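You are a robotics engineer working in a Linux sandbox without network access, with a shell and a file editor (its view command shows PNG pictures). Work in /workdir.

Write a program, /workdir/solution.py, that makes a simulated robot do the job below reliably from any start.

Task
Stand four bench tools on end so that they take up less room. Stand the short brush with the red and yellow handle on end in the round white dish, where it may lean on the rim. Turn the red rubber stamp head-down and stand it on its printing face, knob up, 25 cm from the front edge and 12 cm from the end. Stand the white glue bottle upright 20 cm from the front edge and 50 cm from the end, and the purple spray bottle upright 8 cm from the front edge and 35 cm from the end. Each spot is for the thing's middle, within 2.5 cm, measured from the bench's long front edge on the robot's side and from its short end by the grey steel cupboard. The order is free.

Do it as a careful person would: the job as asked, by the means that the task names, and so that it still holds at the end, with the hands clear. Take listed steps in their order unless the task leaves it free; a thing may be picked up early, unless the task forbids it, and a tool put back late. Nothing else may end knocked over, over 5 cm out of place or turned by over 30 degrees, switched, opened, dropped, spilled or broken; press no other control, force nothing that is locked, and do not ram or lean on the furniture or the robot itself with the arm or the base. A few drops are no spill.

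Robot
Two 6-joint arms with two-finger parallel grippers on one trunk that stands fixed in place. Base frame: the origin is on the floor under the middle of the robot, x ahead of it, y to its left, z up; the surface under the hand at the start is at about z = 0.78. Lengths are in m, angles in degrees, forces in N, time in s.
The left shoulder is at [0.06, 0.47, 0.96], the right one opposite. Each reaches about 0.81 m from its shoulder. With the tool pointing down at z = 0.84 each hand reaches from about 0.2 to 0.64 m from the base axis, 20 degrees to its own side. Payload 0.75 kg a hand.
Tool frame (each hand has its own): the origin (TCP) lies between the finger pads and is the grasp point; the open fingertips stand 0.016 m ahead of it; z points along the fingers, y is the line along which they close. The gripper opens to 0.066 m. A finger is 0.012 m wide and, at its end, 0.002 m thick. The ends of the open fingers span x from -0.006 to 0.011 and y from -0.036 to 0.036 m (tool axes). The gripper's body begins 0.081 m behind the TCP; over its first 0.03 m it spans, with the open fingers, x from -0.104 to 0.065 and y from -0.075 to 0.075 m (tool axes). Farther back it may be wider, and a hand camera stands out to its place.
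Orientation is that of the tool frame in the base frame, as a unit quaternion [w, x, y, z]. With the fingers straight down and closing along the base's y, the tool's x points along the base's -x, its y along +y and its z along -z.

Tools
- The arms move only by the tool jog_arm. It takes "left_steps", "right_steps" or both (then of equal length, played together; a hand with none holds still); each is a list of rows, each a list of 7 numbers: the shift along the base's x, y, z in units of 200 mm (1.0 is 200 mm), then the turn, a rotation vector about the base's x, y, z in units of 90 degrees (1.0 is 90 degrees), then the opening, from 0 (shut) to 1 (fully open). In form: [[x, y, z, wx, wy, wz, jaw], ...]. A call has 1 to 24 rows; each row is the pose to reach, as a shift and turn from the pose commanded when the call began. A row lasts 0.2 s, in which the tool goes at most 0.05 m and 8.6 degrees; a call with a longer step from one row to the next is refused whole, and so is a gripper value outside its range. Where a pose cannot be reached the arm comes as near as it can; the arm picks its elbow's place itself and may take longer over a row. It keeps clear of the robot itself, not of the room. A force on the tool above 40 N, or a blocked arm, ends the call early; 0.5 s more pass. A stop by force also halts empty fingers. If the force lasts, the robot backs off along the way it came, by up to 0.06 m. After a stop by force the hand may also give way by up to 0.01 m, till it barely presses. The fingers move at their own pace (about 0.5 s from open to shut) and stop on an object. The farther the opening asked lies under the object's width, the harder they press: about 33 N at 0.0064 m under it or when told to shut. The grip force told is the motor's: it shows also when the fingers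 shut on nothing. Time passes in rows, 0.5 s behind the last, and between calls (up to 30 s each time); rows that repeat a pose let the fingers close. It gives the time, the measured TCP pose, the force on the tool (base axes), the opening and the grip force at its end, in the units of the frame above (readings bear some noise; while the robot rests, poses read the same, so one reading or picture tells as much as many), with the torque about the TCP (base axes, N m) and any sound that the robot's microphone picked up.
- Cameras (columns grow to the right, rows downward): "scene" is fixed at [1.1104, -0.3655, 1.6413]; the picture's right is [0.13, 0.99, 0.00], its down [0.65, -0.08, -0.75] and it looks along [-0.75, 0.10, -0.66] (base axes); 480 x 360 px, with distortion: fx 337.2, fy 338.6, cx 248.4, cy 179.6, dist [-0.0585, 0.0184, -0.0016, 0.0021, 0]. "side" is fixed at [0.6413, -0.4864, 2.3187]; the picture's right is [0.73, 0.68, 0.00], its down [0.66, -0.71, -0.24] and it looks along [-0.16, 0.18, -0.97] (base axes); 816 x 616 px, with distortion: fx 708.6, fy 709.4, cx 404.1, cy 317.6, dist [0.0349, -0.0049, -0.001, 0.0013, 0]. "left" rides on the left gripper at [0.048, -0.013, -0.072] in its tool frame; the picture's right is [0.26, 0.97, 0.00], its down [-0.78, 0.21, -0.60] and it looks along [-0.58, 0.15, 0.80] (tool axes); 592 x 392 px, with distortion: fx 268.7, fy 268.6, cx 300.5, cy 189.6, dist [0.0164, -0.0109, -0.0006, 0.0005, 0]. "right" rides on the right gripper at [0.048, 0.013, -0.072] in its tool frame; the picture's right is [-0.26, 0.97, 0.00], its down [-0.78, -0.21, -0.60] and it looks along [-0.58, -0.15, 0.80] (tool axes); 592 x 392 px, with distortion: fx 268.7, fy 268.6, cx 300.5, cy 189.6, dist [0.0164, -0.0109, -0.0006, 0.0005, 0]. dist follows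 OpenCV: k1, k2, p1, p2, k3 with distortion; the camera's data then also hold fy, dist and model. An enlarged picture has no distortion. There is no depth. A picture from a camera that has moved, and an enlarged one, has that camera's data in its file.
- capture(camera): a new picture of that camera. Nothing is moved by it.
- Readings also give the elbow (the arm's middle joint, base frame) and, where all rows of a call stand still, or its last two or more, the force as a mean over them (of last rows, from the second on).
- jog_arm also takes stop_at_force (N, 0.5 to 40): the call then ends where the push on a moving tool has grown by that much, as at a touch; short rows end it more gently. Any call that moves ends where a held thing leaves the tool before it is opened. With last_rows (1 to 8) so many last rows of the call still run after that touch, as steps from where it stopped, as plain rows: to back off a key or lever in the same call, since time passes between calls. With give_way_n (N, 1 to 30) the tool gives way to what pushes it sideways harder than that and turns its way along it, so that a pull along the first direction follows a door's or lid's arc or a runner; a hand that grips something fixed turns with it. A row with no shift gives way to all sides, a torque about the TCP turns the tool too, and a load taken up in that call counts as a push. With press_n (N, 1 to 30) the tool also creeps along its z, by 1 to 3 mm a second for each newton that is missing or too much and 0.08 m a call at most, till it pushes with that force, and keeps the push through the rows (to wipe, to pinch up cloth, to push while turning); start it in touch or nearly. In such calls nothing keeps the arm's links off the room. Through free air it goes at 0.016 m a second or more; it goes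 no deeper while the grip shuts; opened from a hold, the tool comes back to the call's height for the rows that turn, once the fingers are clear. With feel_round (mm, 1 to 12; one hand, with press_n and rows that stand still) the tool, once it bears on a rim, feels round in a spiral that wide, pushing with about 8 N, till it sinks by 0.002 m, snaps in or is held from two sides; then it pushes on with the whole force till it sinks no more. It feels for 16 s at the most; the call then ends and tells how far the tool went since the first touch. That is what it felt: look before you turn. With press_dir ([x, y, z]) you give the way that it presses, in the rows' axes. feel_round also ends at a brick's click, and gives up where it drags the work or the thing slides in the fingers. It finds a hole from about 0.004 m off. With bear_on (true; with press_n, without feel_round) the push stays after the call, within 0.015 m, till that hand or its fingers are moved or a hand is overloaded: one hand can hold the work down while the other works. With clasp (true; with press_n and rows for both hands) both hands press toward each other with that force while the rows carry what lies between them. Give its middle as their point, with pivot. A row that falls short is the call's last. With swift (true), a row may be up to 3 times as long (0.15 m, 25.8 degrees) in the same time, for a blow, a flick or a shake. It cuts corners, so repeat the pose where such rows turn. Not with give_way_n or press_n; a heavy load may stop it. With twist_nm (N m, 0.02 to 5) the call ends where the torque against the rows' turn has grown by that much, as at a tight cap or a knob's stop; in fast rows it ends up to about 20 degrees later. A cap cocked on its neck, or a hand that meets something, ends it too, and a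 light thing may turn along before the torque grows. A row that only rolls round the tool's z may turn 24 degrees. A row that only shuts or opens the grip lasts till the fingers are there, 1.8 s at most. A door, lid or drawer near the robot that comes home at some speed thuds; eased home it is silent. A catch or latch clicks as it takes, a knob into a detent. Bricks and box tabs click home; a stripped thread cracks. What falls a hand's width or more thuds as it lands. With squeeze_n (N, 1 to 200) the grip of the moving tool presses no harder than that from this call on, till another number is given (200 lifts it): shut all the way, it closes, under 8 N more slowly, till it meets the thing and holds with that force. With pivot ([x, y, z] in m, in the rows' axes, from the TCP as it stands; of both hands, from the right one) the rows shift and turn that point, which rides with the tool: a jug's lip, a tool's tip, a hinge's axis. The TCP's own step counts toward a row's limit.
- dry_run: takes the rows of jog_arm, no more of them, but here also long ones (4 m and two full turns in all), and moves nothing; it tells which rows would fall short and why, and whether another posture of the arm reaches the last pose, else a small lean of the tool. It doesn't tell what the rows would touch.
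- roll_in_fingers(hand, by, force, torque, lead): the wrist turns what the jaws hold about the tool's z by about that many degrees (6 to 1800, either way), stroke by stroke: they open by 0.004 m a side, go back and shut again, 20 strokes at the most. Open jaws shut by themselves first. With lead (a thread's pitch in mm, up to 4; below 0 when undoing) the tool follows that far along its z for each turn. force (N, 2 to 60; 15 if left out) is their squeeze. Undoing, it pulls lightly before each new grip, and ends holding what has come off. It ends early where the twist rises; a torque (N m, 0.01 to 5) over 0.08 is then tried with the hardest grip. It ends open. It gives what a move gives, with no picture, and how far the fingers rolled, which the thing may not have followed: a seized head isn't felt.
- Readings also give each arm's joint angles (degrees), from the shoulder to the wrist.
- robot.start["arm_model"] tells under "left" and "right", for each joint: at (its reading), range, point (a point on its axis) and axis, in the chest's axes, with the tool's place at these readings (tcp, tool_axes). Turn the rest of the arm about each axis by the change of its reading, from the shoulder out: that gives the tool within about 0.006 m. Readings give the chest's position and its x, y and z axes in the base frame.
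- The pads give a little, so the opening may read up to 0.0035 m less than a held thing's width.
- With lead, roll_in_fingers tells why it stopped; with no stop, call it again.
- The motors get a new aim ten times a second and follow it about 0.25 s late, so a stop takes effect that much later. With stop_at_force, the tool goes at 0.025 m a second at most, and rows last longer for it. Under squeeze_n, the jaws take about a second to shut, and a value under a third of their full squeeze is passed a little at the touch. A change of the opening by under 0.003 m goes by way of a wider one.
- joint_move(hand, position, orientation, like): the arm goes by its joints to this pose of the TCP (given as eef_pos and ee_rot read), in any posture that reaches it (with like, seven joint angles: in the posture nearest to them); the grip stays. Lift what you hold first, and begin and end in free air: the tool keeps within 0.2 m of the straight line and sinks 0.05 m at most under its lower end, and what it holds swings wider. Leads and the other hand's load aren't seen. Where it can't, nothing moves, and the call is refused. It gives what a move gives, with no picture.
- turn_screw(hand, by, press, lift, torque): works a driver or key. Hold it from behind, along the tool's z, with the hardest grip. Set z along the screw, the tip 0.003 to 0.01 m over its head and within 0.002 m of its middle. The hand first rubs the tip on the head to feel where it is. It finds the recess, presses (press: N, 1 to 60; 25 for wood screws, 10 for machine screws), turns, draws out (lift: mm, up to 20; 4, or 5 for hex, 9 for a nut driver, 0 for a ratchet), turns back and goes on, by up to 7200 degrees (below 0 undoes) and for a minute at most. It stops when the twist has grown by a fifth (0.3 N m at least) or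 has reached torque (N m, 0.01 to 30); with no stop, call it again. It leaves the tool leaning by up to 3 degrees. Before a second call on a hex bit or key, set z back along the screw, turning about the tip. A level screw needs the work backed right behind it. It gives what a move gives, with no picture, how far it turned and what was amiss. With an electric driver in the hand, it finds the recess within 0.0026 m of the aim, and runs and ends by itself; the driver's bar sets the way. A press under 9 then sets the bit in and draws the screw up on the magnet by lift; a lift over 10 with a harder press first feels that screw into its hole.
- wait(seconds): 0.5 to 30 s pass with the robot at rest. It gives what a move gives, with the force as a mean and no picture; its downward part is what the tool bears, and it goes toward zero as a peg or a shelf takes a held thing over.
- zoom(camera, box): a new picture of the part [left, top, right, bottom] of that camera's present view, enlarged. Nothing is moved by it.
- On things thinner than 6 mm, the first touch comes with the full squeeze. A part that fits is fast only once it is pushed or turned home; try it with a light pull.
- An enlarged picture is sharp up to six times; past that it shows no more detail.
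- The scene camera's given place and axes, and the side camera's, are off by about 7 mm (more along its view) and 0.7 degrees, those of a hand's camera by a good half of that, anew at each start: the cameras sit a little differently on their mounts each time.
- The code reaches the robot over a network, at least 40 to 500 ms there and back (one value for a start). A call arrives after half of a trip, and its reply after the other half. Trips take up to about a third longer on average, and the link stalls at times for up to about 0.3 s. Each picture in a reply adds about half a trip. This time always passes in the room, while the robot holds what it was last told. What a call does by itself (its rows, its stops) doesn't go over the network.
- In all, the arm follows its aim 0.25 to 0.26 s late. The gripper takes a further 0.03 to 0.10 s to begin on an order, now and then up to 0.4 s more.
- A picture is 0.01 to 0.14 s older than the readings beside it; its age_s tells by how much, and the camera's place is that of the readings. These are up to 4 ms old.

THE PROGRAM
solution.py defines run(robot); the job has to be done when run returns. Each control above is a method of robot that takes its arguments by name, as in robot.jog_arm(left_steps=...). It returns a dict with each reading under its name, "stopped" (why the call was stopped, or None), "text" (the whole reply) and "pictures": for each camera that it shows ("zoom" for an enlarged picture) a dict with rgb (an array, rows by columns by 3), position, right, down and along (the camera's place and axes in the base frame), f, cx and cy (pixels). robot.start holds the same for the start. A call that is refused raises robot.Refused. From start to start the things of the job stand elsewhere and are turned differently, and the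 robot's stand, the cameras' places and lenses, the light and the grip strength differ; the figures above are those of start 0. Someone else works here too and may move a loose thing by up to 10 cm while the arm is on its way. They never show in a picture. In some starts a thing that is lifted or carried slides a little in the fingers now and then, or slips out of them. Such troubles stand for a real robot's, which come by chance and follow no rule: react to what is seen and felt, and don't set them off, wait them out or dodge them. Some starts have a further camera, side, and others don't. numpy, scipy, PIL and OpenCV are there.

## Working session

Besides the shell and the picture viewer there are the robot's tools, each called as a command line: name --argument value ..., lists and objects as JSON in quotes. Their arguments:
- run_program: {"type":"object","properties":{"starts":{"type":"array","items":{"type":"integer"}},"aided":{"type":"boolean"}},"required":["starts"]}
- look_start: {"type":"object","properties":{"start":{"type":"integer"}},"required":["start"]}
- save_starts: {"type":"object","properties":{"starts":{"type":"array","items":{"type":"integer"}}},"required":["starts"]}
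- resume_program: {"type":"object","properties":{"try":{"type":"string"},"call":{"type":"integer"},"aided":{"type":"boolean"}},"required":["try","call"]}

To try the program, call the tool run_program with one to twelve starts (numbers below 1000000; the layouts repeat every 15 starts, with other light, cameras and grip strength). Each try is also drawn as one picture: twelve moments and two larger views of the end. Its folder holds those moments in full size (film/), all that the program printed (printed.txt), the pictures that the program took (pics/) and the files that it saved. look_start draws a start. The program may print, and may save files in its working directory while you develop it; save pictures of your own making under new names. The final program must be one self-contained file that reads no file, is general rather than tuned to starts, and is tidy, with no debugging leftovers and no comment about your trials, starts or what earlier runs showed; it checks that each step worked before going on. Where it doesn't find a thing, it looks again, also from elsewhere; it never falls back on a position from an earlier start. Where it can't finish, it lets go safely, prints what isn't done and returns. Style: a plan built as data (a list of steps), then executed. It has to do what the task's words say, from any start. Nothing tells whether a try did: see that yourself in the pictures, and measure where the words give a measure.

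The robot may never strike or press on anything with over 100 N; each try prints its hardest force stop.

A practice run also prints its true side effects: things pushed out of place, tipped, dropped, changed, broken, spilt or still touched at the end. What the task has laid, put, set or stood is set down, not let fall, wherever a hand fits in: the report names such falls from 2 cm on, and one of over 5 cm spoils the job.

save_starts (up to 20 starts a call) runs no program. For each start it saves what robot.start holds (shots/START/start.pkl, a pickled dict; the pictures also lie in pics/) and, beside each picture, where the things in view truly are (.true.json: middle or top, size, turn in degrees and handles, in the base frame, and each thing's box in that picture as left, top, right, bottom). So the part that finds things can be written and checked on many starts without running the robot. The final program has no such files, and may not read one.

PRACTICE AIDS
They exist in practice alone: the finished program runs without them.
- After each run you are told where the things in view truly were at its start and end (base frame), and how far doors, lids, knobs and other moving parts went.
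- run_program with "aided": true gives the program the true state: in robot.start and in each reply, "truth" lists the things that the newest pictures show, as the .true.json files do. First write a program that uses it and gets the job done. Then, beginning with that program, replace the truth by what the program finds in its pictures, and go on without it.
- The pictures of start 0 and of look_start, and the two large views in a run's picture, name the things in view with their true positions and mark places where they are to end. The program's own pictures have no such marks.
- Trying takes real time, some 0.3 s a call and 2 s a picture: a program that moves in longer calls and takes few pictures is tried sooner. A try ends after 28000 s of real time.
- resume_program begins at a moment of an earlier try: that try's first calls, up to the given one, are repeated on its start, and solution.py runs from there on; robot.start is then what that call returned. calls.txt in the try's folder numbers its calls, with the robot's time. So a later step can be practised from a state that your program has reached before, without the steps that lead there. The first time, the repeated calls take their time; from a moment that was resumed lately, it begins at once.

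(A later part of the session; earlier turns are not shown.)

View /workdir/v/a.png

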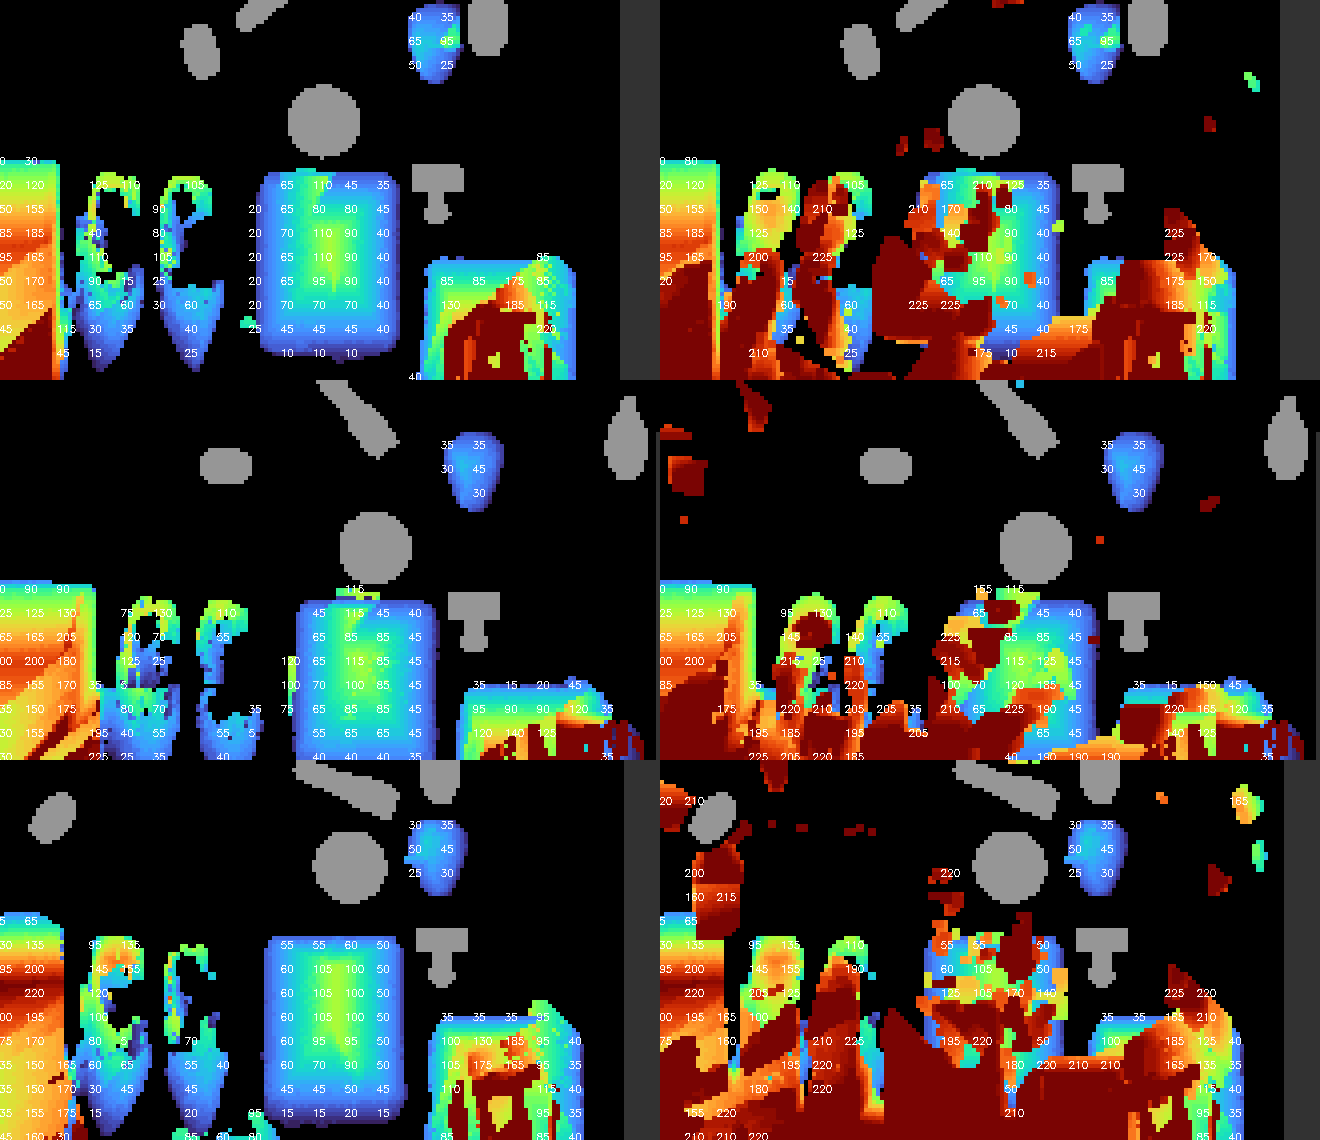

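```bash
cd /workdir; wc -l src/*; cat src/10_head.py src/20_view.py src/30_arm.py
```

```text
   91 src/10_head.py
  206 src/20_view.py
  111 src/30_arm.py
   97 src/40_motion.py
  116 src/50_calibrate.py
  264 src/60_shapes.py
   84 src/70_room.py
  157 src/80_plan.py
   73 src/85_eyes.py
  311 src/90_job.py
 1510 total
"""Stands a brush, a stamp, a glue bottle and a spray bottle on end on the bench.

The specks on the bench top serve as landmarks: they calibrate the cameras and the arms against
each other. Things are found by fitting their shapes to the pictures, and every move is planned
round what the pictures show. PLAN, at the end of the file, lists the steps; run() executes them.
"""
from contextlib import suppress
from dataclasses import dataclass
from functools import cached_property

import cv2
import numpy as np
from scipy import ndimage
from scipy.cluster.hierarchy import fclusterdata
from scipy.spatial import ConvexHull, cKDTree
from scipy.spatial.transform import Rotation

TOP = 0.78                      # height of the bench top
DEG = np.pi / 180
X, Y, Z = np.eye(3)


class Trouble(Exception):
    """An attempt cannot go on as planned."""


class Blocked(Trouble):
    """A step cannot be planned as things stand."""


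# ---------------------------------------------------------------------------------- geometry
# Poses are 4x4 matrices; all helpers also take stacks of them.

def frame(rotation=np.eye(3), position=(0, 0, 0)):
    rotation, position = np.asarray(rotation), np.asarray(position)
    pose = np.zeros(np.broadcast_shapes(rotation.shape[:-2], position.shape[:-1]) + (4, 4))
    pose[..., :3, :3], pose[..., :3, 3], pose[..., 3, 3] = rotation, position, 1
    return pose


def shift(position):
    return frame(position=position)


def turn(axis, angle):
    """Rotation about a unit axis."""
    angle = np.asarray(angle, float)[..., None, None]
    cross = np.array([[0, -axis[2], axis[1]], [axis[2], 0, -axis[0]], [-axis[1], axis[0], 0]])
    return frame(np.eye(3) + np.sin(angle) * cross + (1 - np.cos(angle)) * (cross @ cross))


def twist(six):
    """Pose from a shift and a rotation vector."""
    return frame(Rotation.from_rotvec(six[..., 3:]).as_matrix(), six[..., :3])


def nudged(pose, six):
    """The pose shifted, and turned about its own origin, in base axes."""
    step = twist(six)
    return frame(step[..., :3, :3] @ pose[..., :3, :3], pose[..., :3, 3] + step[..., :3, 3])


def difference(pose, origin):
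    """The six numbers that nudge origin to pose."""
    rotation = pose[..., :3, :3] @ np.swapaxes(origin[..., :3, :3], -1, -2)
    return np.concatenate([pose[..., :3, 3] - origin[..., :3, 3],
                           Rotation.from_matrix(rotation).as_rotvec()], -1)


def apart(pose, other):
    """Distance and angle between two poses."""
    six = difference(pose, other)
    return np.linalg.norm(six[..., :3], axis=-1), np.linalg.norm(six[..., 3:], axis=-1)


def between(start, end, count):
    """Poses on the straight way from start to end, both included."""
    return nudged(start, np.linspace(0, 1, count)[:, None] * difference(end, start))


def placed(pose, points):
    return points @ np.swapaxes(pose[..., :3, :3], -1, -2) + pose[..., None, :3, 3]


def jacobian(function, at, step=1e-5):
    base = function(at)
    return np.stack([(function(at + d) - base) / step for d in np.eye(len(at)) * step], -1)


inverse = np.linalg.inv


# ----------------------------------------------------------------------------------- pictures

class View:
    """One picture with the lens and the pose of its camera."""

    def __init__(self, camera, picture):
        self.camera, self.rgb = camera, picture["rgb"]
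        axes = np.array([picture["right"], picture["down"], picture["along"]]).T
        self.pose = frame(Rotation.from_matrix(axes).as_matrix(), picture["position"])
        self.focal = np.array([picture["f"], picture.get("fy", picture["f"])])
        self.centre = np.array([picture["cx"], picture["cy"]])
        self.dist = np.array(picture.get("dist", np.zeros(5)), float)
        self.size = np.array(self.rgb.shape[1::-1])
        self.tint = bench_tint(self.rgb)
        self.colours = name_colours(self.rgb, self.tint)

    def project(self, points):
        """Pixels and depths of points."""
        local = (points - self.pose[:3, 3].astype(points.dtype)) @ self.pose[:3, :3].astype(points.dtype)
        depth = local[..., 2]
        ahead = np.maximum(depth, 1e-3)
        x, y = np.clip(local[..., 0] / ahead, -1.8, 1.8), np.clip(local[..., 1] / ahead, -1.8, 1.8)
        if self.dist.any():
            k1, k2, p1, p2, k3 = self.dist.tolist()
            r = x * x + y * y
            gain = 1 + r * (k1 + r * (k2 + r * k3))
            x, y = (x * gain + 2 * p1 * x * y + p2 * (r + 2 * x * x),
                    y * gain + p1 * (r + 2 * y * y) + 2 * p2 * x * y)
        pixels = np.stack([x, y], -1) * self.focal.astype(points.dtype) + self.centre.astype(points.dtype)
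        return np.where(depth[..., None] > 0.01, pixels, -1000), depth

    def sample(self, image, points):
        """The image's values at a two-dimensional array of points, 0 outside the picture."""
        pixels = self.project(points)[0].astype(np.float32)
        return cv2.remap(image, pixels, None, cv2.INTER_LINEAR)

    def colours_at(self, pixels):
        return pick(self.colours, pixels)

    @cached_property
    def voxel_pixels(self):
        return np.rint(self.project(VOXELS)[0]).astype(np.int16)


def pick(image, pixels):
    """The image's values at these pixels, 0 outside it."""
    column, row = np.moveaxis(np.rint(pixels).astype(np.int32), -1, 0)
    inside = (column >= 0) & (column < image.shape[1]) & (row >= 0) & (row < image.shape[0])
    return image[row * inside, column * inside] * inside


AREA = np.array([[0.1, -0.6], [0.8, 0.55]])     # the part of the base's xy plane that is mapped
MM = 0.001
BENCH_TINT = np.array([0.23, 0.18, 5.0])
FLOOR_PLAN = np.stack(np.broadcast_arrays(
    np.arange(*AREA[:, 0], MM)[:, None], np.arange(*AREA[:, 1], MM), TOP), -1).astype(np.float32)
CELL = 0.005
VOXELS = np.stack(np.meshgrid(np.arange(*AREA[:, 0], CELL), np.arange(*AREA[:, 1], CELL),
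                              TOP + np.arange(CELL / 2, 0.235, CELL), indexing="ij"), -1).astype(np.float32)

# Colours are bits, so that they can be combined. Their limits are tints relative to the bench's.
BENCH, RED, YELLOW, ORANGE, PURPLE, WHITE, DARK, OTHER = (1 << k for k in range(8))
COLOUR_LIMITS = {
    DARK: ((-0.5, -0.42, -9), (0.2, 0.2, -0.55)),
    WHITE: ((-0.5, -0.42, -0.55), (-0.12, 0.05, 9)),
    BENCH: ((-0.12, -0.1, -0.75), (0.2, 0.25, 0.4)),
    OTHER: ((-0.12, -0.1, -0.75), (-0.055, 0.02, -0.2)),
    RED: ((0.35, -0.35, -9), (9, 0.45, 9)),
    YELLOW: ((-0.25, 0.3, -9), (0.15, 9, 9)),
    ORANGE: ((0.15, 0.45, -9), (0.6, 9, 9)),
    PURPLE: ((-0.3, -9, -9), (0.6, -0.42, 9)),
}


def tints(rgb):
    """Red over green, green over blue and brightness, all as logarithms."""
    r, g, b = np.moveaxis(np.log(rgb.astype(np.float32) + 4), -1, 0)
    return np.stack([r - g, g - b, (r + g + b) / 3], -1)


def bench_tint(rgb):
    """The colour in which a picture shows the bench top."""
    tint = tints(rgb[::2, ::2])
    salmon = ((tint > (0.12, 0.02, 4.2)) & (tint < (0.55, 0.4, 6))).all(-1)
    return np.median(tint[salmon], axis=0) if salmon.sum() > 200 else BENCH_TINT


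def name_colours(rgb, bench):
    tint = tints(cv2.GaussianBlur(rgb, (0, 0), 0.7)) - bench.astype(np.float32)
    colours = np.full(rgb.shape[:2], OTHER, np.uint8)
    for colour, (low, high) in COLOUR_LIMITS.items():
        colours[cv2.inRange(tint, low, high) > 0] = colour
    return colours


def bare_bench(image, tint):
    """Where an image shows the bench top, its specks included."""
    off = tints(cv2.GaussianBlur(image, (0, 0), 1)) - tint
    bare = (abs(off[..., 0]) < 0.14) & (abs(off[..., 1]) < 0.11) & (off[..., 2] > -0.6)
    bare = cv2.morphologyEx(bare.astype(np.uint8), cv2.MORPH_OPEN, np.ones((3, 3), np.uint8))
    holes = ndimage.label(bare == 0)[0]
    return (bare > 0) | (np.bincount(holes.ravel())[holes] < 250)


def shrunk(mask, pixels):
    return cv2.erode(mask.astype(np.uint8), np.ones((2 * pixels + 1,) * 2, np.uint8)) > 0


@dataclass
class Specks:
    """Light and dark specks of the bench top as one picture shows them."""
    rays: np.ndarray            # directions in the camera's axes
    signs: np.ndarray           # 1 for light, -1 for dark
    spread: np.ndarray          # how far each may be off on the bench

    def on_bench(self, camera):
        rays = self.rays @ camera[:3, :3].T
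        return camera[:2, 3] + rays[:, :2] * (TOP - camera[2, 3]) / np.minimum(rays[:, 2:], -0.05)

    def marks(self, camera):
        return np.c_[self.on_bench(camera), self.signs]

    def __getitem__(self, chosen):
        return Specks(self.rays[chosen], self.signs[chosen], self.spread[chosen])

    def joined(self, other, camera):
        """With the further specks of another picture from the same place."""
        new = other[cKDTree(self.marks(camera)).query(other.marks(camera))[0] > 0.003]
        return Specks(*(np.concatenate(pair) for pair in zip(vars(self).values(), vars(new).values())))


def find_specks(view):
    plan = view.sample(view.rgb, FLOOR_PLAN)
    bare = shrunk(bare_bench(plan, view.tint), 3)
    weight = bare.astype(np.float32)
    light = np.log(plan[..., 1:].mean(-1, dtype=np.float32) + 4) * weight
    fine, coarse = (cv2.GaussianBlur(light, (0, 0), s) / (cv2.GaussianBlur(weight, (0, 0), s) + 1e-4)
                    for s in (2, 6))
    inner = np.pad(shrunk(bare, 4)[1:-1, 1:-1], 1)
    points, signs = [], []
    for sign in (1, -1):
        u = sign * (fine - coarse)
        i, j = np.nonzero((u == cv2.dilate(u, np.ones((7, 7), np.uint8))) & (u > 0.025) & inner)
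        gx, gy = (u[i + 1, j] - u[i - 1, j]) / 2, (u[i, j + 1] - u[i, j - 1]) / 2
        xx, yy = u[i + 1, j] + u[i - 1, j] - 2 * u[i, j], u[i, j + 1] + u[i, j - 1] - 2 * u[i, j]
        xy = (u[i + 1, j + 1] + u[i - 1, j - 1] - u[i + 1, j - 1] - u[i - 1, j + 1]) / 4
        det = xx * yy - xy * xy
        round_ = det > 0.16 * (xx + yy) ** 2
        peak = np.c_[xy * gy - yy * gx, xy * gx - xx * gy, 0 * det][round_] / det[round_, None]
        points.append(FLOOR_PLAN[i, j][round_] + peak * MM)
        signs.append(np.full(len(peak), sign))
    rays = (np.vstack(points) - view.pose[:3, 3]) @ view.pose[:3, :3]
    pixel = rays[:, 2] ** 2 / view.focal[0] / (view.pose[2, 3] - TOP)
    specks = Specks(rays / np.linalg.norm(rays, axis=1, keepdims=True), np.concatenate(signs),
                    0.0003 + 0.2 * pixel)
    return specks[pixel < 0.0045]


@dataclass
class Match:
    pose: np.ndarray            # of the camera
    information: np.ndarray     # what the specks alone tell of that pose, 6x6
    specks: np.ndarray          # indices of the matched specks
    marks: np.ndarray           # indices of their landmarks


def match_specks(specks, marks, guess, covariance, least):
    """The camera pose near the guess that lays the most specks on the landmarks, or None."""
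    if min(len(specks.rays), len(marks)) < least:
        return None

    def on_bench(six):
        return specks.on_bench(nudged(guess, six))

    cell, tree, prior = 0.004, cKDTree(marks), inverse(covariance)
    draws = np.random.default_rng(0).multivariate_normal(np.zeros(6), covariance, 300)
    draws[0] = 0
    wander = np.median([np.linalg.norm(on_bench(d) - on_bench(draws[0]), axis=1) for d in draws[:30]])
    cells = int(min(4 * wander, 0.09) / cell) + 2
    alike = specks.signs[:, None] == marks[:, 2]
    votes = []
    for six in draws[:300 if wander > 0.008 else 30]:
        gaps = (marks[None, :, :2] - on_bench(six)[:, None])[alike] / cell + cells
        gaps = gaps[((gaps > 0) & (gaps < 2 * cells)).all(1)].astype(int)
        tally = np.bincount(gaps @ (2 * cells, 1), minlength=4 * cells ** 2).reshape(2 * cells, -1)
        tally = tally[1:, 1:] + tally[:-1, 1:] + tally[1:, :-1] + tally[:-1, :-1]
        peak = np.array(np.unravel_index(tally.argmax(), tally.shape))
        votes.append((tally.max(), six + np.r_[(peak + 1 - cells) * cell, 0, 0, 0, 0]))
    best = None
    for _, six in sorted(votes, key=lambda vote: -vote[0])[:8]:
        for tolerance in (0.007, 0.005, 0.004, 0.003, 0.002, 0.002, 0.002):
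            points = on_bench(six)
            gaps, nearest = tree.query(np.c_[points, specks.signs])
            hit = gaps < tolerance
            slope = (jacobian(on_bench, six) / specks.spread[:, None, None])[hit]
            miss = ((marks[nearest, :2] - points) / specks.spread[:, None])[hit]
            weight = 1 / (1 + (miss ** 2).sum(1) / (2 + tolerance / MM))
            information = np.einsum("n,nia,nib->ab", weight, slope, slope)
            six = six + np.linalg.solve(information + prior,
                                        np.einsum("n,nia,ni->a", weight, slope, miss) - prior @ six)
        if hit.sum() >= least and six @ prior @ six < 60:
            best = Match(nudged(guess, six), information, np.nonzero(hit)[0], nearest[hit])
            least = hit.sum() + 1
    return best


# --------------------------------------------------------------------------------------- arms

UPPER_ARM, FOREARM, HAND = (0.0596, 0, 0.3), (0, 0, 0.3), (0, 0, 0.1997)
# The wrist stays bent one way, clear of its straight pose, and all joints clear of their stops.
JOINT_LOW = np.array([-60, -60, 24, -168, 14, -168]) * DEG
JOINT_HIGH = np.array([120, 66, 165, 168, 120, 168]) * DEG
PARK = np.array([-20, -30, 90, 0, 100, 0]) * DEG
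OPENING = 0.066

# The errors of an arm, as one vector, and how large they are expected to be.
OFFSET, SAG, BASE, MOUNT, PLAY = (slice(k, k + 6) for k in range(0, 30, 6))
ERROR_SPREAD = np.r_[[3 * DEG] * 6, [3 * DEG] * 6, [0.003] * 3, [0.15 * DEG] * 3,
                     [0.003] * 3, [0.4 * DEG] * 3, [0.15 * DEG] * 6]


class Linkage:
    """The kinematics of one arm, and the errors by which the true arm differs from its readings."""

    def __init__(self, start, side):
        model = start["arm_model"][side]
        self.shoulder = shift(np.add(start["chest position"], model["point"][1]))
        self.up = Z * np.sign(model["axis"][0][2])
        tool = frame(Rotation.from_matrix(np.transpose(model["tool_axes"])).as_matrix(), start[side + "_eef_pos"])
        self.mount = inverse(tool) @ View(side, start["pictures"][side]).pose
        self.errors = np.zeros(len(ERROR_SPREAD))
        self.covariance = np.diag(ERROR_SPREAD ** 2)

    def links(self, q):
        """The frames that the six joints carry; the last is the tool's."""
        frames, pose = [], self.shoulder
        for k, (reach, axis) in enumerate([((0, 0, 0), self.up), ((0, 0, 0), Y), (UPPER_ARM, Y),
                                           (FOREARM, self.up), ((0, 0, 0), Y), (HAND, self.up)]):
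            pose = pose @ shift(reach) @ turn(axis, q[..., k])
            frames.append(pose)
        return frames

    def nominal(self, q):
        return self.links(q)[-1]

    def nominal_joints(self, tool):
        """The joint angles of a tool pose; NaN where it is out of reach."""
        wrist = (inverse(self.shoulder) @ tool @ shift(np.negative(HAND)))[..., :3, 3]
        upper, fore = np.linalg.norm(UPPER_ARM), FOREARM[2]
        crook = np.arctan2(UPPER_ARM[0], UPPER_ARM[2])
        cosine = ((wrist ** 2).sum(-1) - upper ** 2 - fore ** 2) / (2 * upper * fore)
        bend = np.arccos(np.where(abs(cosine) < 1, cosine, np.nan))
        swing = np.arctan2(wrist[..., 1], wrist[..., 0])
        lean = (np.arctan2(np.hypot(wrist[..., 0], wrist[..., 1]), wrist[..., 2])
                - np.arctan2(fore * np.sin(bend), upper + fore * np.cos(bend)) - crook)
        rest = turn(Y, -(lean + bend + crook)) @ turn(Z, -swing) @ tool
        sign = self.up[2]
        return np.stack([sign * swing, lean, bend + crook,
                         sign * np.arctan2(rest[..., 1, 2], rest[..., 0, 2]),
                         np.arccos(np.clip(rest[..., 2, 2], -1, 1)),
                         sign * np.arctan2(rest[..., 2, 1], -rest[..., 2, 0])], -1)

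    def readings(self, view):
        """The joint angles at which a picture of the hand's camera was taken."""
        return self.nominal_joints(view.pose @ inverse(self.mount))

    def levers(self, q):
        """The lever by which the hand's weight pulls at each joint."""
        links = self.links(q)
        middle = placed(links[-1], np.array([[-0.015, 0, -0.12]]))[..., 0, :]
        axes = (self.up, Y, Y, self.up, Y, self.up)
        return np.stack([np.cross(middle - link[..., :3, 3], link[..., :3, :3] @ axis)[..., 2]
                         for link, axis in zip(links, axes)], -1)

    def _bias(self, q, errors):
        return errors[OFFSET] + errors[PLAY] + errors[SAG] * self.levers(q)

    def _base(self, errors):
        return self.shoulder @ twist(errors[BASE]) @ inverse(self.shoulder)

    def tool(self, q, errors=None):
        """The true tool pose at these readings."""
        errors = self.errors if errors is None else errors
        return self._base(errors) @ self.nominal(q + self._bias(q, errors))

    def camera(self, q, errors=None):
        errors = self.errors if errors is None else errors
        return self.tool(q, errors) @ self.mount @ twist(errors[MOUNT])

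    def joints(self, tool):
        """The readings at which the tool truly has this pose; NaN where it cannot."""
        true = self.nominal_joints(inverse(self._base(self.errors)) @ tool)
        q = true - self._bias(true - self.errors[OFFSET], self.errors)
        allowed = ((q > JOINT_LOW) & (q < JOINT_HIGH)).all(-1, keepdims=True)
        return np.where(allowed, q, np.nan)

    def forget_play(self, share):
        """The play in the joints changes as they move."""
        keep = np.ones(len(self.errors))
        keep[PLAY] = np.sqrt(1 - share)
        self.errors *= keep
        self.covariance = self.covariance * np.outer(keep, keep) + np.diag((1 - keep ** 2) * ERROR_SPREAD ** 2)

    def expect_camera(self, q):
        """The hand camera's pose, and how it depends on the errors."""
        pose = self.camera(q)
        return pose, jacobian(lambda e: difference(self.camera(q, e), pose), self.errors)

    def learn(self, q, match):
        """Takes in a measured pose of the hand camera."""
        pose, slope = self.expect_camera(q)
        expected = slope @ self.covariance @ slope.T
        gain = self.covariance @ slope.T @ inverse(expected)
        self.errors += gain @ difference(match.pose, pose)
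        self.covariance -= gain @ (expected - inverse(inverse(expected) + match.information)) @ gain.T
```

```bash
cd /workdir; cat src/40_motion.py src/50_calibrate.py src/60_shapes.py
```

```text
# The joints are soft: each trails its aim by its friction, and droops under the hand's weight.
FRICTION = np.array([0.2, 0.95, 0.4, 0.3, 0.3, 0.2]) * DEG
DROOP = np.array([0, 3, 0.3, 5, 4.5, 0]) * DEG


class Arm(Linkage):
    """One arm: what it reads, what it was last told, and the ways to move it."""

    def __init__(self, robot, side):
        super().__init__(robot.start, side)
        self.robot, self.side, self.jaw = robot, side, 1.0
        self.read(robot.start)
        self.lead = np.zeros(6)         # by which the aims must lead further, as under a load
        self.aim = self.aim_for(self.q)

    def read(self, reply):
        rotation = Rotation.from_quat(np.roll(reply[self.side + "_ee_rot"], -1)).as_matrix()
        self.q = self.nominal_joints(frame(rotation, reply[self.side + "_eef_pos"]))
        self.force = np.array(reply[self.side + "_ft_force"])
        self.width = reply[self.side + "_grip_width"]

    @property
    def pose(self):
        return self.tool(self.q)

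    def aim_for(self, q):
        return q + self.lead - DROOP * self.levers(q)

    def send(self, aims, **options):
        """Plays joint aims, one a row."""
        for first in range(0, len(aims), 18):
            part = np.array(aims[first:first + 18])
            steps = difference(self.nominal(part), self.nominal(self.aim)) / np.repeat([0.2, 90 * DEG], 3)
            rows = [step + [self.jaw] for step in steps.tolist()]
            reply = self.robot.jog_arm(**{self.side + "_steps": rows}, **options)
            self.read(reply)
            self.aim = self.q if reply["stopped"] else part[-1]
            if reply["stopped"]:
                raise Trouble(reply["stopped"])

    def glide(self, path, pace=1.0, free=True):
        """Takes the joints gently through a path of readings; free says that nothing is touched."""
        path = np.vstack([self.q, path])
        push = FRICTION * np.clip(np.diff(path, axis=0) / (0.05 * DEG), -1, 1)
        corners = np.stack([self.aim_for(path[:-1]) + push, self.aim_for(path[1:]) + push], 1).reshape(-1, 6)
        fine = np.vstack([np.linspace(a, b, int(abs(b - a).max() / DEG) + 2)
                          for a, b in zip([self.aim, *corners], corners)])
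        poses = self.nominal(fine)
        distance, angle = apart(poses[1:], poses[:-1])
        rows = np.r_[0, np.cumsum(np.maximum(distance / 0.045, angle / (8 * DEG)))] / pace
        eased = rows[-1] * np.sin(np.linspace(0, np.pi / 2, int(rows[-1] * np.pi / 2) + 2)[1:]) ** 2
        self.forget_play(min(abs(np.diff(path, axis=0)).sum() / (60 * DEG), 1))
        self.send(np.stack([np.interp([*eased, rows[-1]], rows, joint) for joint in fine.T], -1))
        if free:
            lag = self.aim - self.aim_for(self.q)
            slid = (abs(self.q - path[0]) > 0.15 * DEG) & (abs(push[-1]) == FRICTION)
            self.lead += np.where(slid, lag - push[-1], lag - np.clip(lag, -FRICTION, FRICTION))

    def line(self, start, end):
        """The readings along a straight way of the tool."""
        distance, angle = apart(end, start)
        return self.joints(between(start, end, int(max(distance / 0.015, angle / (4 * DEG))) + 2))

    def slide(self, pose, pace=0.4, free=True):
        """Moves the tool straight to a pose."""
        path = self.line(self.pose, pose)[1:]
        if np.isnan(path).any():
            raise Trouble("the pose is out of reach")
        self.glide(path, pace, free)

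    def settle(self, pose, tries=3):
        """Brings the tool to a pose as exactly as it goes."""
        for _ in range(tries):
            distance, angle = apart(self.pose, pose)
            if distance < 0.0012 and angle < 0.6 * DEG:
                break
            self.slide(pose)

    def lower(self, depth):
        """Goes down by this much at most, till it bears on something, and eases off; says whether it did."""
        q, aim, force, start = self.q, self.aim, self.force[2], self.pose
        for sunk in np.arange(0.003, depth + 0.003, 0.003):
            step = self.joints(shift(-sunk * Z) @ start) - q
            if np.isnan(step).any():
                break
            self.send([aim + step] * 2)
            lag = sunk - (start[2, 3] - self.pose[2, 3])
            if lag > 0.007 or (lag > 0.003 and self.force[2] - force > 6):
                self.send([self.aim_for(self.q)] * 2)
                return True
        return False

    def set_jaw(self, opening):
        self.jaw = min(opening / OPENING, 1.0)
        self.send([self.aim] * 3)


# -------------------------------------------------------------------------------- calibration

CAMERA_SPREAD = np.r_[[0.007] * 3, [0.7 * DEG] * 3]     # how far a fixed camera's given pose is off


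@dataclass
class Station:
    """The pictures that one camera took from one place."""
    views: list
    arm: Linkage = None
    q: np.ndarray = None

    def __post_init__(self):
        self.given = self.pose = self.views[0].pose
        self.specks = find_specks(self.views[0])
        for view in self.views[1:]:
            self.specks = self.specks.joined(find_specks(view), self.given)


def link_up(stations):
    """Lays the specks of all stations on those of the first; returns the stations that fit."""
    marks, linked = stations[0].specks.marks(stations[0].pose), stations[:1]
    first_error = np.diag(np.r_[[0.012] * 3, [0.7 * DEG] * 3] ** 2)
    for station in stations[1:] * 2:
        if any(station is other for other in linked):
            continue
        guess, covariance = station.given, np.diag(CAMERA_SPREAD ** 2)
        if station.arm:
            guess, slope = station.arm.expect_camera(station.q)
            covariance = slope @ station.arm.covariance @ slope.T
        match = match_specks(station.specks, marks, guess, covariance + first_error, least=12)
        if match:
            station.pose = match.pose
            linked.append(station)
            marks = np.vstack([marks, np.delete(station.specks.marks(match.pose), match.specks, 0)])
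    return linked


def calibrate(stations, arms):
    """Finds the camera poses and arm errors with which all pictures show each speck in one place.

    Returns the stations that could be used, and the specks as landmarks.
    """
    stations = link_up(stations)
    shared = PLAY.start * len(arms)
    scale = np.concatenate([ERROR_SPREAD[:PLAY.start]] * len(arms)
                           + [ERROR_SPREAD[PLAY] if station.arm else CAMERA_SPREAD for station in stations])
    spread = np.concatenate([station.specks.spread / (station.pose[2, 3] - TOP) for station in stations])
    counts = [len(station.specks.signs) for station in stations]

    def cameras(x):
        errors = dict(zip(arms, np.split((x * scale)[:shared], len(arms))))
        return [station.arm.camera(station.q, np.r_[errors[station.arm], own]) if station.arm
                else nudged(station.given, own)
                for station, own in zip(stations, (x * scale)[shared:].reshape(-1, 6))]

    def sightings(poses):
        return np.vstack([station.specks.marks(pose) for station, pose in zip(stations, poses)])

    def scatter(x):
        """The landmarks, and how far each sighting is off."""
        poses = cameras(x)
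        points, noise = sightings(poses), spread * np.repeat([pose[2, 3] - TOP for pose in poses], counts)
        weight = trust / noise ** 2
        marks = np.stack([np.bincount(names, weight * p) / np.bincount(names, weight) for p in points.T], -1)
        return marks, (points - marks[names])[:, :2] / noise[:, None]

    x, poses = np.zeros(len(scale)), [station.pose for station in stations]
    for _ in range(2):
        names = fclusterdata(sightings(poses), 0.003, "distance", method="average") - 1
        trust = np.ones(len(names))
        for step in range(5):
            if step > 1:
                trust = 1 / (1 + (scatter(x)[1] ** 2).sum(1) / 2)
            slope = (jacobian(lambda at: scatter(at)[1], x) * np.sqrt(trust)[:, None, None]).reshape(-1, len(x))
            miss = (scatter(x)[1] * np.sqrt(trust)[:, None]).ravel()
            covariance = inverse(slope.T @ slope + np.eye(len(x)))
            x -= covariance @ (slope.T @ miss + x)
        poses = cameras(x)
    for station, pose in zip(stations, poses):
        station.pose = pose
        for view in station.views:
            view.pose = pose
    for arm, own in zip(arms, np.split(np.arange(shared), len(arms))):
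        arm.errors[:PLAY.start] = (x * scale)[own]
        arm.covariance[:PLAY.start, :PLAY.start] = (covariance * np.outer(scale, scale))[np.ix_(own, own)]
    return stations, scatter(x)[0][np.bincount(names) > 1]


def find_bench(views):
    """The frame in the bench's near corner: x runs from the front edge, -y from the short end."""
    rims = {0: [], 1: []}
    for view in views:
        plan = view.sample(view.rgb, FLOOR_PLAN)
        off = tints(cv2.GaussianBlur(plan, (0, 0), 1)) - view.tint
        top = (abs(off[..., 0]) < 0.16) & (abs(off[..., 1]) < 0.15) & (off[..., 2] > -0.65)
        beyond = (off[..., 2] < -0.65) & plan.any(-1)
        for axis, outward in ((0, -1), (1, 1)):
            step = np.logical_and.reduce([np.roll(beyond if k > 0 else top, -k * outward, axis)
                                          for k in (-12, -6, -3, 0, 1, 3, 6, 12)])
            points = FLOOR_PLAN[step]
            # Seen from outside, the bench's side would pass for its top.
            rims[axis].append(points[(points - view.pose[:3, 3])[:, axis] * outward > 0.02, :2])
    best = None
    for yaw in np.arange(-20, 20, 0.2) * DEG:
        votes, corner = 0, np.zeros(3)
        for axis, points in rims.items():
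            across = np.vstack(points) @ turn(Z, yaw)[:2, axis]
            tally, levels = np.histogram(across, 2000, (-1, 1))
            tally = ndimage.gaussian_filter1d(tally.astype(float), 1.5)
            votes, corner[axis] = votes + tally.max(), levels[tally.argmax()] + MM / 2
        if best is None or votes > best[0]:
            best = votes, turn(Z, yaw) @ shift(corner + TOP * Z)
    return best[1]


# ------------------------------------------------------------------------------------- shapes

class Piece:
    """A convex part of a thing, spanned by level rings: (z, half length, half width[, x]) in mm."""

    def __init__(self, colours, *rings, y=0, square=2):
        angles = np.arange(24) * 15 * DEG
        outline = np.c_[np.cos(angles), np.sin(angles), 0 * angles]
        outline = np.sign(outline) * abs(outline) ** (2 / square)
        self.colours = colours
        self.corners = MM * np.vstack([outline * (length, width, 0) + (sum(x), y, z) for z, length, width, *x in rings])
        self.middle = self.corners.mean(0)
        self.faces = ConvexHull(self.corners).equations

    def holds(self, points, margin=0.0):
        return (points @ self.faces[:, :3].T + self.faces[:, 3] <= margin).all(-1)


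@dataclass
class Grip:
    """A way to hold a thing."""
    tool: np.ndarray            # in the thing's frame
    width: float
    cost: float

    @property
    def opening(self):
        return min(self.width + 0.022, OPENING)


def grips(point, width, rounds, tilts, best_tilt=0, short=0, cost=0):
    """Grips on a point (mm) from these directions round the thing's axis, and tilted this far off it."""
    return [Grip(shift(np.multiply(point, MM)) @ turn(Z, round_ * DEG) @ turn(Y, (180 + tilt) * DEG)
                 @ shift(-short * MM * Z), width * MM, cost + ((abs(tilt) - best_tilt) / 30) ** 2)
            for round_ in rounds for tilt in {*tilts, *np.negative(tilts)}]


class Shape:
    """A kind of thing. Standing as it should, it has its foot at the origin and its z axis up."""

    def __init__(self, name, pieces, downs, grips=()):
        self.name, self.pieces, self.grips = name, pieces, grips
        self.corners = np.vstack([piece.corners for piece in pieces])
        self.palette = np.array([0] + [piece.colours for piece in pieces], np.uint8)
        self.height = self.corners[:, 2].max()
        self.middle = (self.corners.min(0) + self.corners.max(0)) / 2
        self.rests = [self.resting(down) for down in downs]

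    def resting(self, down):
        """Its pose on the bench, over the base's origin, with this direction of its own downward."""
        pose = frame(Rotation.align_vectors([-Z], [down])[0].as_matrix()) @ shift(-self.middle)
        return shift((TOP - placed(pose, self.corners)[:, 2].min()) * Z) @ pose

    def settled(self, pose):
        """The pose at rest on the bench that is nearest to this one."""
        rest = max(self.rests, key=lambda rest: rest[2, :3] @ pose[2, :3])
        rotation = pose[:3, :3] @ rest[:3, :3].T
        yaw = np.arctan2(rotation[1, 0] - rotation[0, 1], rotation[0, 0] + rotation[1, 1])
        return shift(self.centre(pose) * (1, 1, 0)) @ turn(Z, yaw) @ rest

    def centre(self, pose):
        return pose[..., :3, :3] @ self.middle + pose[..., :3, 3]


NEUTRAL = WHITE | DARK | OTHER
SHADED_WHITE = NEUTRAL | BENCH      # low white walls take on the colour of the bench
BRUSH = Shape("brush", [
    Piece(YELLOW, (3, 17, 5), (8, 20, 5), (46, 20, 5), (56, 17, 5), y=-5, square=5),
    Piece(YELLOW | ORANGE | DARK | OTHER, (0, 17, 5), (46, 17, 5), y=5, square=6),
    Piece(RED, (56, 16.5, 5), (82, 12.5, 5), y=-5, square=4),
    Piece(RED, (82, 12.5, 5), (108, 14, 5), (116, 13.5, 5), y=-5, square=4),
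    Piece(YELLOW, (116, 13.5, 5), (127, 11, 5), (132, 6, 4), y=-5, square=4),
], downs=[-Z, -Y, Y + 0.1 * Z, X + 0.06 * Z, -X + 0.06 * Z],
    grips=[grip for z, width, cost in ((96, 27, 0), (84, 25, 1), (110, 28, 1), (40, 40, 2))
           for grip in grips((0, -5, z), width, (90, 270), range(45, 116, 10), best_tilt=75, short=10, cost=cost)]
    + grips((0, -5, 96), 10, (0, 180), range(45, 116, 10), best_tilt=75, cost=2))
STAMP = Shape("stamp", [
    Piece(RED, (0, 29, 14), (3, 29, 14), square=12),
    Piece(NEUTRAL | RED, (3, 30, 15), (29, 30, 15), square=12),
    Piece(RED, (29, 10, 10), (47, 9, 9)),
    Piece(RED, (47, 9, 9), (53, 13.5, 13.5), (60, 15.5, 15.5), (67, 13, 13), (72, 5, 5)),
], downs=[-Z, Y, -Y, X + 0.45 * Z],
    grips=grips((0, 0, 60), 28, range(0, 360, 90), range(0, 131, 10), best_tilt=70, short=2))
GLUE = Shape("glue bottle", [
    Piece(SHADED_WHITE | PURPLE, (0, 31, 19), (5, 33, 21), (88, 33, 21), square=2.5),
    Piece(WHITE, (88, 32.5, 20.5), (98, 31.5, 20), (130, 11, 11), square=2.2),
    Piece(PURPLE, (132, 14.3, 14.3), (148, 14.3, 14.3), (151, 8, 8)),
    Piece(PURPLE, (151, 6.5, 6.5), (175, 3.5, 3.5)),
], downs=[-Z, Y, -Y],
    grips=grips((0, 0, 140), 29, range(0, 360, 30), range(0, 91, 15), short=4))
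SPRAY = Shape("spray bottle", [
    Piece(PURPLE | NEUTRAL | ORANGE, (0, 39, 23), (5, 41, 25), (80, 41, 25), square=2.2),
    Piece(PURPLE, (80, 40, 24), (95, 35, 21.5), (138, 12.5, 12.5)),
    Piece(PURPLE, (138, 12.5, 12.5), (163, 12.5, 12.5)),
    Piece(ORANGE, (163, 16, 16), (182, 16, 16)),
    Piece(ORANGE | NEUTRAL, (182, 10.5, 10.5), (197, 10.5, 10.5)),
    Piece(WHITE, (197, 41.5, 12.5, -2.5), (220, 35, 12.5, -8), (225, 31, 10, -11), square=8),
    Piece(WHITE, (182, 3, 11, 39), (197, 9, 12.5, 30), square=8),
    Piece(ORANGE | YELLOW, (206, 6.5, 7.5, -51), (222, 6.5, 7.5, -51), square=8),
    Piece(ORANGE, (156, 3, 5, -43), (197, 5, 5, -38), square=8),
], downs=[-Z, Y + 0.05 * Z, -Y + 0.05 * Z],
    grips=grips((0, 0, 172), 31, (0, 180), (0, 10, 20), short=6))
DISH = Shape("dish", [
    Piece(SHADED_WHITE, (0, 40, 40), (40, 43.5, 43.5)),
    Piece(WHITE, (40, 44.5, 44.5), (46, 44, 44)),
], downs=[-Z])
DISH_FLOOR, DISH_RADIUS = 0.008, 0.036


def draw(shape, pose, view):
    """A picture of which piece should show where (0 for none), and the pieces' outlines in space."""
    canvas, outlines = np.zeros(view.colours.shape, np.uint8), {}
    ranges = np.linalg.norm(placed(pose, np.array([piece.middle for piece in shape.pieces])) - view.pose[:3, 3], axis=1)
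    for k in np.argsort(-ranges):
        corners = shape.pieces[k].corners
        pixels, depth = view.project(placed(pose, corners))
        if depth.min() > 0.015:
            hull = cv2.convexHull(pixels.astype(np.float32), returnPoints=False)[:, 0]
            cv2.fillConvexPoly(canvas, np.rint(pixels[hull] * 16).astype(np.int32), int(k) + 1, shift=4)
            outlines[k + 1] = corners[hull]
    return canvas, outlines


def find_edges(shape, pose, view, reach):
    """Seeks the outlines of the pieces in a picture, up to reach from where the pose has them.

    Returns points of the shape, the directions in space in which their edges were sought, and
    how far along these they were found (NaN for nowhere).
    """
    canvas, outlines = draw(shape, pose, view)
    palette = shape.palette
    points, ahead, owners = [np.zeros((0, 3))], [np.zeros((0, 3))], [np.zeros(0, int)]
    for owner, ring in outlines.items():
        if palette[owner] & BENCH:
            continue
        ring = np.vstack([ring, ring[:1]])
        along = np.r_[0, np.cumsum(np.linalg.norm(np.diff(ring, axis=0), axis=1))]
        marks = np.arange(0, along[-1] - 0.0005, 0.004)
        for points_, lead in ((points, 0), (ahead, 0.0005)):
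            points_.append(np.stack([np.interp(marks + lead, along, part) for part in ring.T], -1))
        owners.append(np.full(len(marks), owner))
    points, owners = np.vstack(points), np.concatenate(owners)
    pixels, depth = view.project(placed(pose, points))
    tangent = view.project(placed(pose, np.vstack(ahead)))[0] - pixels
    normal = tangent[:, ::-1] * (1, -1) / (np.linalg.norm(tangent, axis=1, keepdims=True) + 1e-9)
    own = palette[owners]
    shows = ((pick(canvas, pixels - 1.5 * normal) == owners) & (pick(canvas, pixels + 1.5 * normal) != owners)
             & (palette[pick(canvas, pixels + 1.5 * normal)] & own == 0))
    # Where a dark finger or arm is in front, or the picture ends, no edge is expected.
    shows &= view.colours_at(pixels - 1.5 * normal) & (own | ~np.uint8(DARK)) > 0
    points, pixels, depth, normal, own = (a[shows] for a in (points, pixels, depth, normal, own))

    step, window = 0.0005, 5
    offsets = np.arange(-reach / step - window, reach / step + window + 1) * step
    colours = view.colours_at(pixels[:, None] + (normal * view.focal / depth[:, None])[:, None] * offsets[:, None])
    inside = np.cumsum((colours & own[:, None]) > 0, axis=1)
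    outside = np.cumsum((colours & ~own[:, None]) > 0, axis=1)
    contrast = (inside[:, window:-window] - inside[:, :-2 * window]
                + outside[:, 2 * window:] - outside[:, window:-window]) / (2 * window)
    offsets = offsets[window:-window] + step / 2
    best = (contrast - 0.08 * abs(offsets) / reach).argmax(1)
    gaps = np.where(contrast[np.arange(len(best)), best] > 0.85, offsets[best], np.nan)
    rays = (placed(pose, points) - view.pose[:3, 3]) @ view.pose[:3, :3] / depth[:, None]
    across = np.c_[normal, -(normal * rays[:, :2]).sum(1)] @ view.pose[:3, :3].T
    return points, across, gaps


@dataclass
class Sighting:
    pose: np.ndarray
    edges: int                  # points of the outlines that lie on edges in the pictures
    share: float                # of the points that should
    bare: float                 # share of the thing's area in which the bench shows instead

    @property
    def sure(self):
        return self.edges > 25 and self.merit > 0.35

    @property
    def merit(self):
        return self.share - 2 * self.bare


# How a thing may be off from a guess: on the bench, propped up in some way, and in the tool's axes.
RESTING = np.array([0.02, 0.02, 0.0003, 0.3 * DEG, 0.3 * DEG, 20 * DEG])
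PROPPED = np.array([0.01, 0.01, 0.003, 10 * DEG, 10 * DEG, 15 * DEG])
FIXED = np.array([0.002, 0.002, 0.001, DEG, DEG, DEG])
HELD = np.array([0.006, 0.002, 0.006, 5 * DEG, 12 * DEG, 5 * DEG])


def fit(shape, guess, views, spread=RESTING, hinge=None):
    """The pose near the guess at which the shape's outlines lie best on the pictures' edges.

    The thing may have shifted along, and turned about, the axes of the hinge frame by about the spread.
    """
    hinge = shift(shape.centre(guess)) if hinge is None else hinge
    pivot = (inverse(guess) @ hinge)[:3, 3]
    basis = np.kron(np.eye(2), hinge[:3, :3]) * spread
    x, pose = np.zeros(6), guess
    for reach in (0.012, 0.008, 0.005, 0.003, 0.003):
        slopes, gaps = [], []
        for view in views:
            points, across, gap = find_edges(shape, pose, view, reach)
            arms = (points - pivot) @ pose[:3, :3].T
            slopes.append(np.c_[across, np.cross(arms, across)] @ basis)
            gaps.append(gap)
        slope, gaps = np.vstack(slopes), np.concatenate(gaps)
        found, change = np.isfinite(gaps), np.zeros(6)
        slope, gap = slope[found], gaps[found]
        for _ in range(4):
            weight = 1 / (1 + ((gap - slope @ change) / (reach / 2)) ** 2) ** 2 / 0.004 ** 2
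            change = np.linalg.solve(slope.T * weight @ slope + np.eye(6), slope.T * weight @ gap - x)
        x += change
        pose = nudged(guess @ shift(pivot), basis @ x) @ shift(-pivot)
    edges = int((abs(gap - slope @ change) < 0.002).sum())
    distinct = (shape.palette > 0) & (shape.palette & BENCH == 0)
    shown = np.concatenate([view.colours[distinct[draw(shape, pose, view)[0]]] for view in views])
    return Sighting(pose, edges, edges / max(len(gaps), 1), np.mean(np.r_[shown[shown > 0] == BENCH, True]))


def cells(points):
    return np.rint((points - VOXELS[0, 0, 0]) / CELL).astype(int)


def candidates(shape, views, allowed):
    """The resting poses, likeliest first, at which the pictures show the shape's colours."""
    voxels = np.stack([view.colours_at(view.voxel_pixels) for view in views])
    bench = (voxels == BENCH).sum(0, dtype=np.float32)
    pad = 28
    support = {piece.colours: np.pad(((voxels & piece.colours) > 0).sum(0, dtype=np.float32) - 3 * bench,
                                     ((pad, pad), (pad, pad), (0, 0))).transpose(2, 0, 1).copy()
               for piece in shape.pieces if not piece.colours & BENCH}
    support[BENCH] = np.pad(bench[..., 0], pad)[None]
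    rows, columns = allowed.shape
    found = []
    for rest in shape.rests:
        best, best_yaw = np.full(allowed.shape, -np.inf), np.zeros(allowed.shape)
        for yaw in np.arange(0, 360, 15) * DEG:
            pose, score = turn(Z, yaw) @ rest, np.zeros(allowed.shape, np.float32)
            probes = [(piece.colours, placed(pose, (0.75 * piece.corners + 0.25 * piece.middle)[::5]))
                      for piece in shape.pieces if piece.colours in support]
            outline = placed(pose, shape.corners)
            outline = outline[ConvexHull(outline[:, :2]).vertices] * (1, 1, 0)
            probes.append((BENCH, outline * (1 + 0.012 / np.linalg.norm(outline, axis=1, keepdims=True))))
            for colours, points in probes:
                spots = np.rint((points - (0, 0, TOP + CELL / 2)) / CELL).astype(int) + (pad, pad, 0)
                votes = sum(support[colours][max(k, 0), i:i + rows, j:j + columns] for i, j, k in spots)
                score += np.log1p(4 * np.maximum(votes, 0) / len(spots))
            best_yaw[score > best], best = yaw, np.maximum(best, score)
        peaks = (best == ndimage.maximum_filter(best, 7)) & allowed & (best > 0)
        found += [(best[i, j], shift(VOXELS[i, j, 0] * (1, 1, 0)) @ turn(Z, best_yaw[i, j]) @ rest)
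                  for i, j in zip(*np.nonzero(peaks))]
    return [pose for _, pose in sorted(found, key=lambda entry: -entry[0])]


def likeliest(sightings):
    return max((sighting for sighting in sightings if sighting.sure), key=lambda sighting: sighting.merit, default=None)


def search(shape, views, allowed):
    """Finds a thing that rests on the bench; None if the pictures do not show it."""
    return likeliest(fit(shape, pose, views) for pose in candidates(shape, views, allowed)[:5])
```

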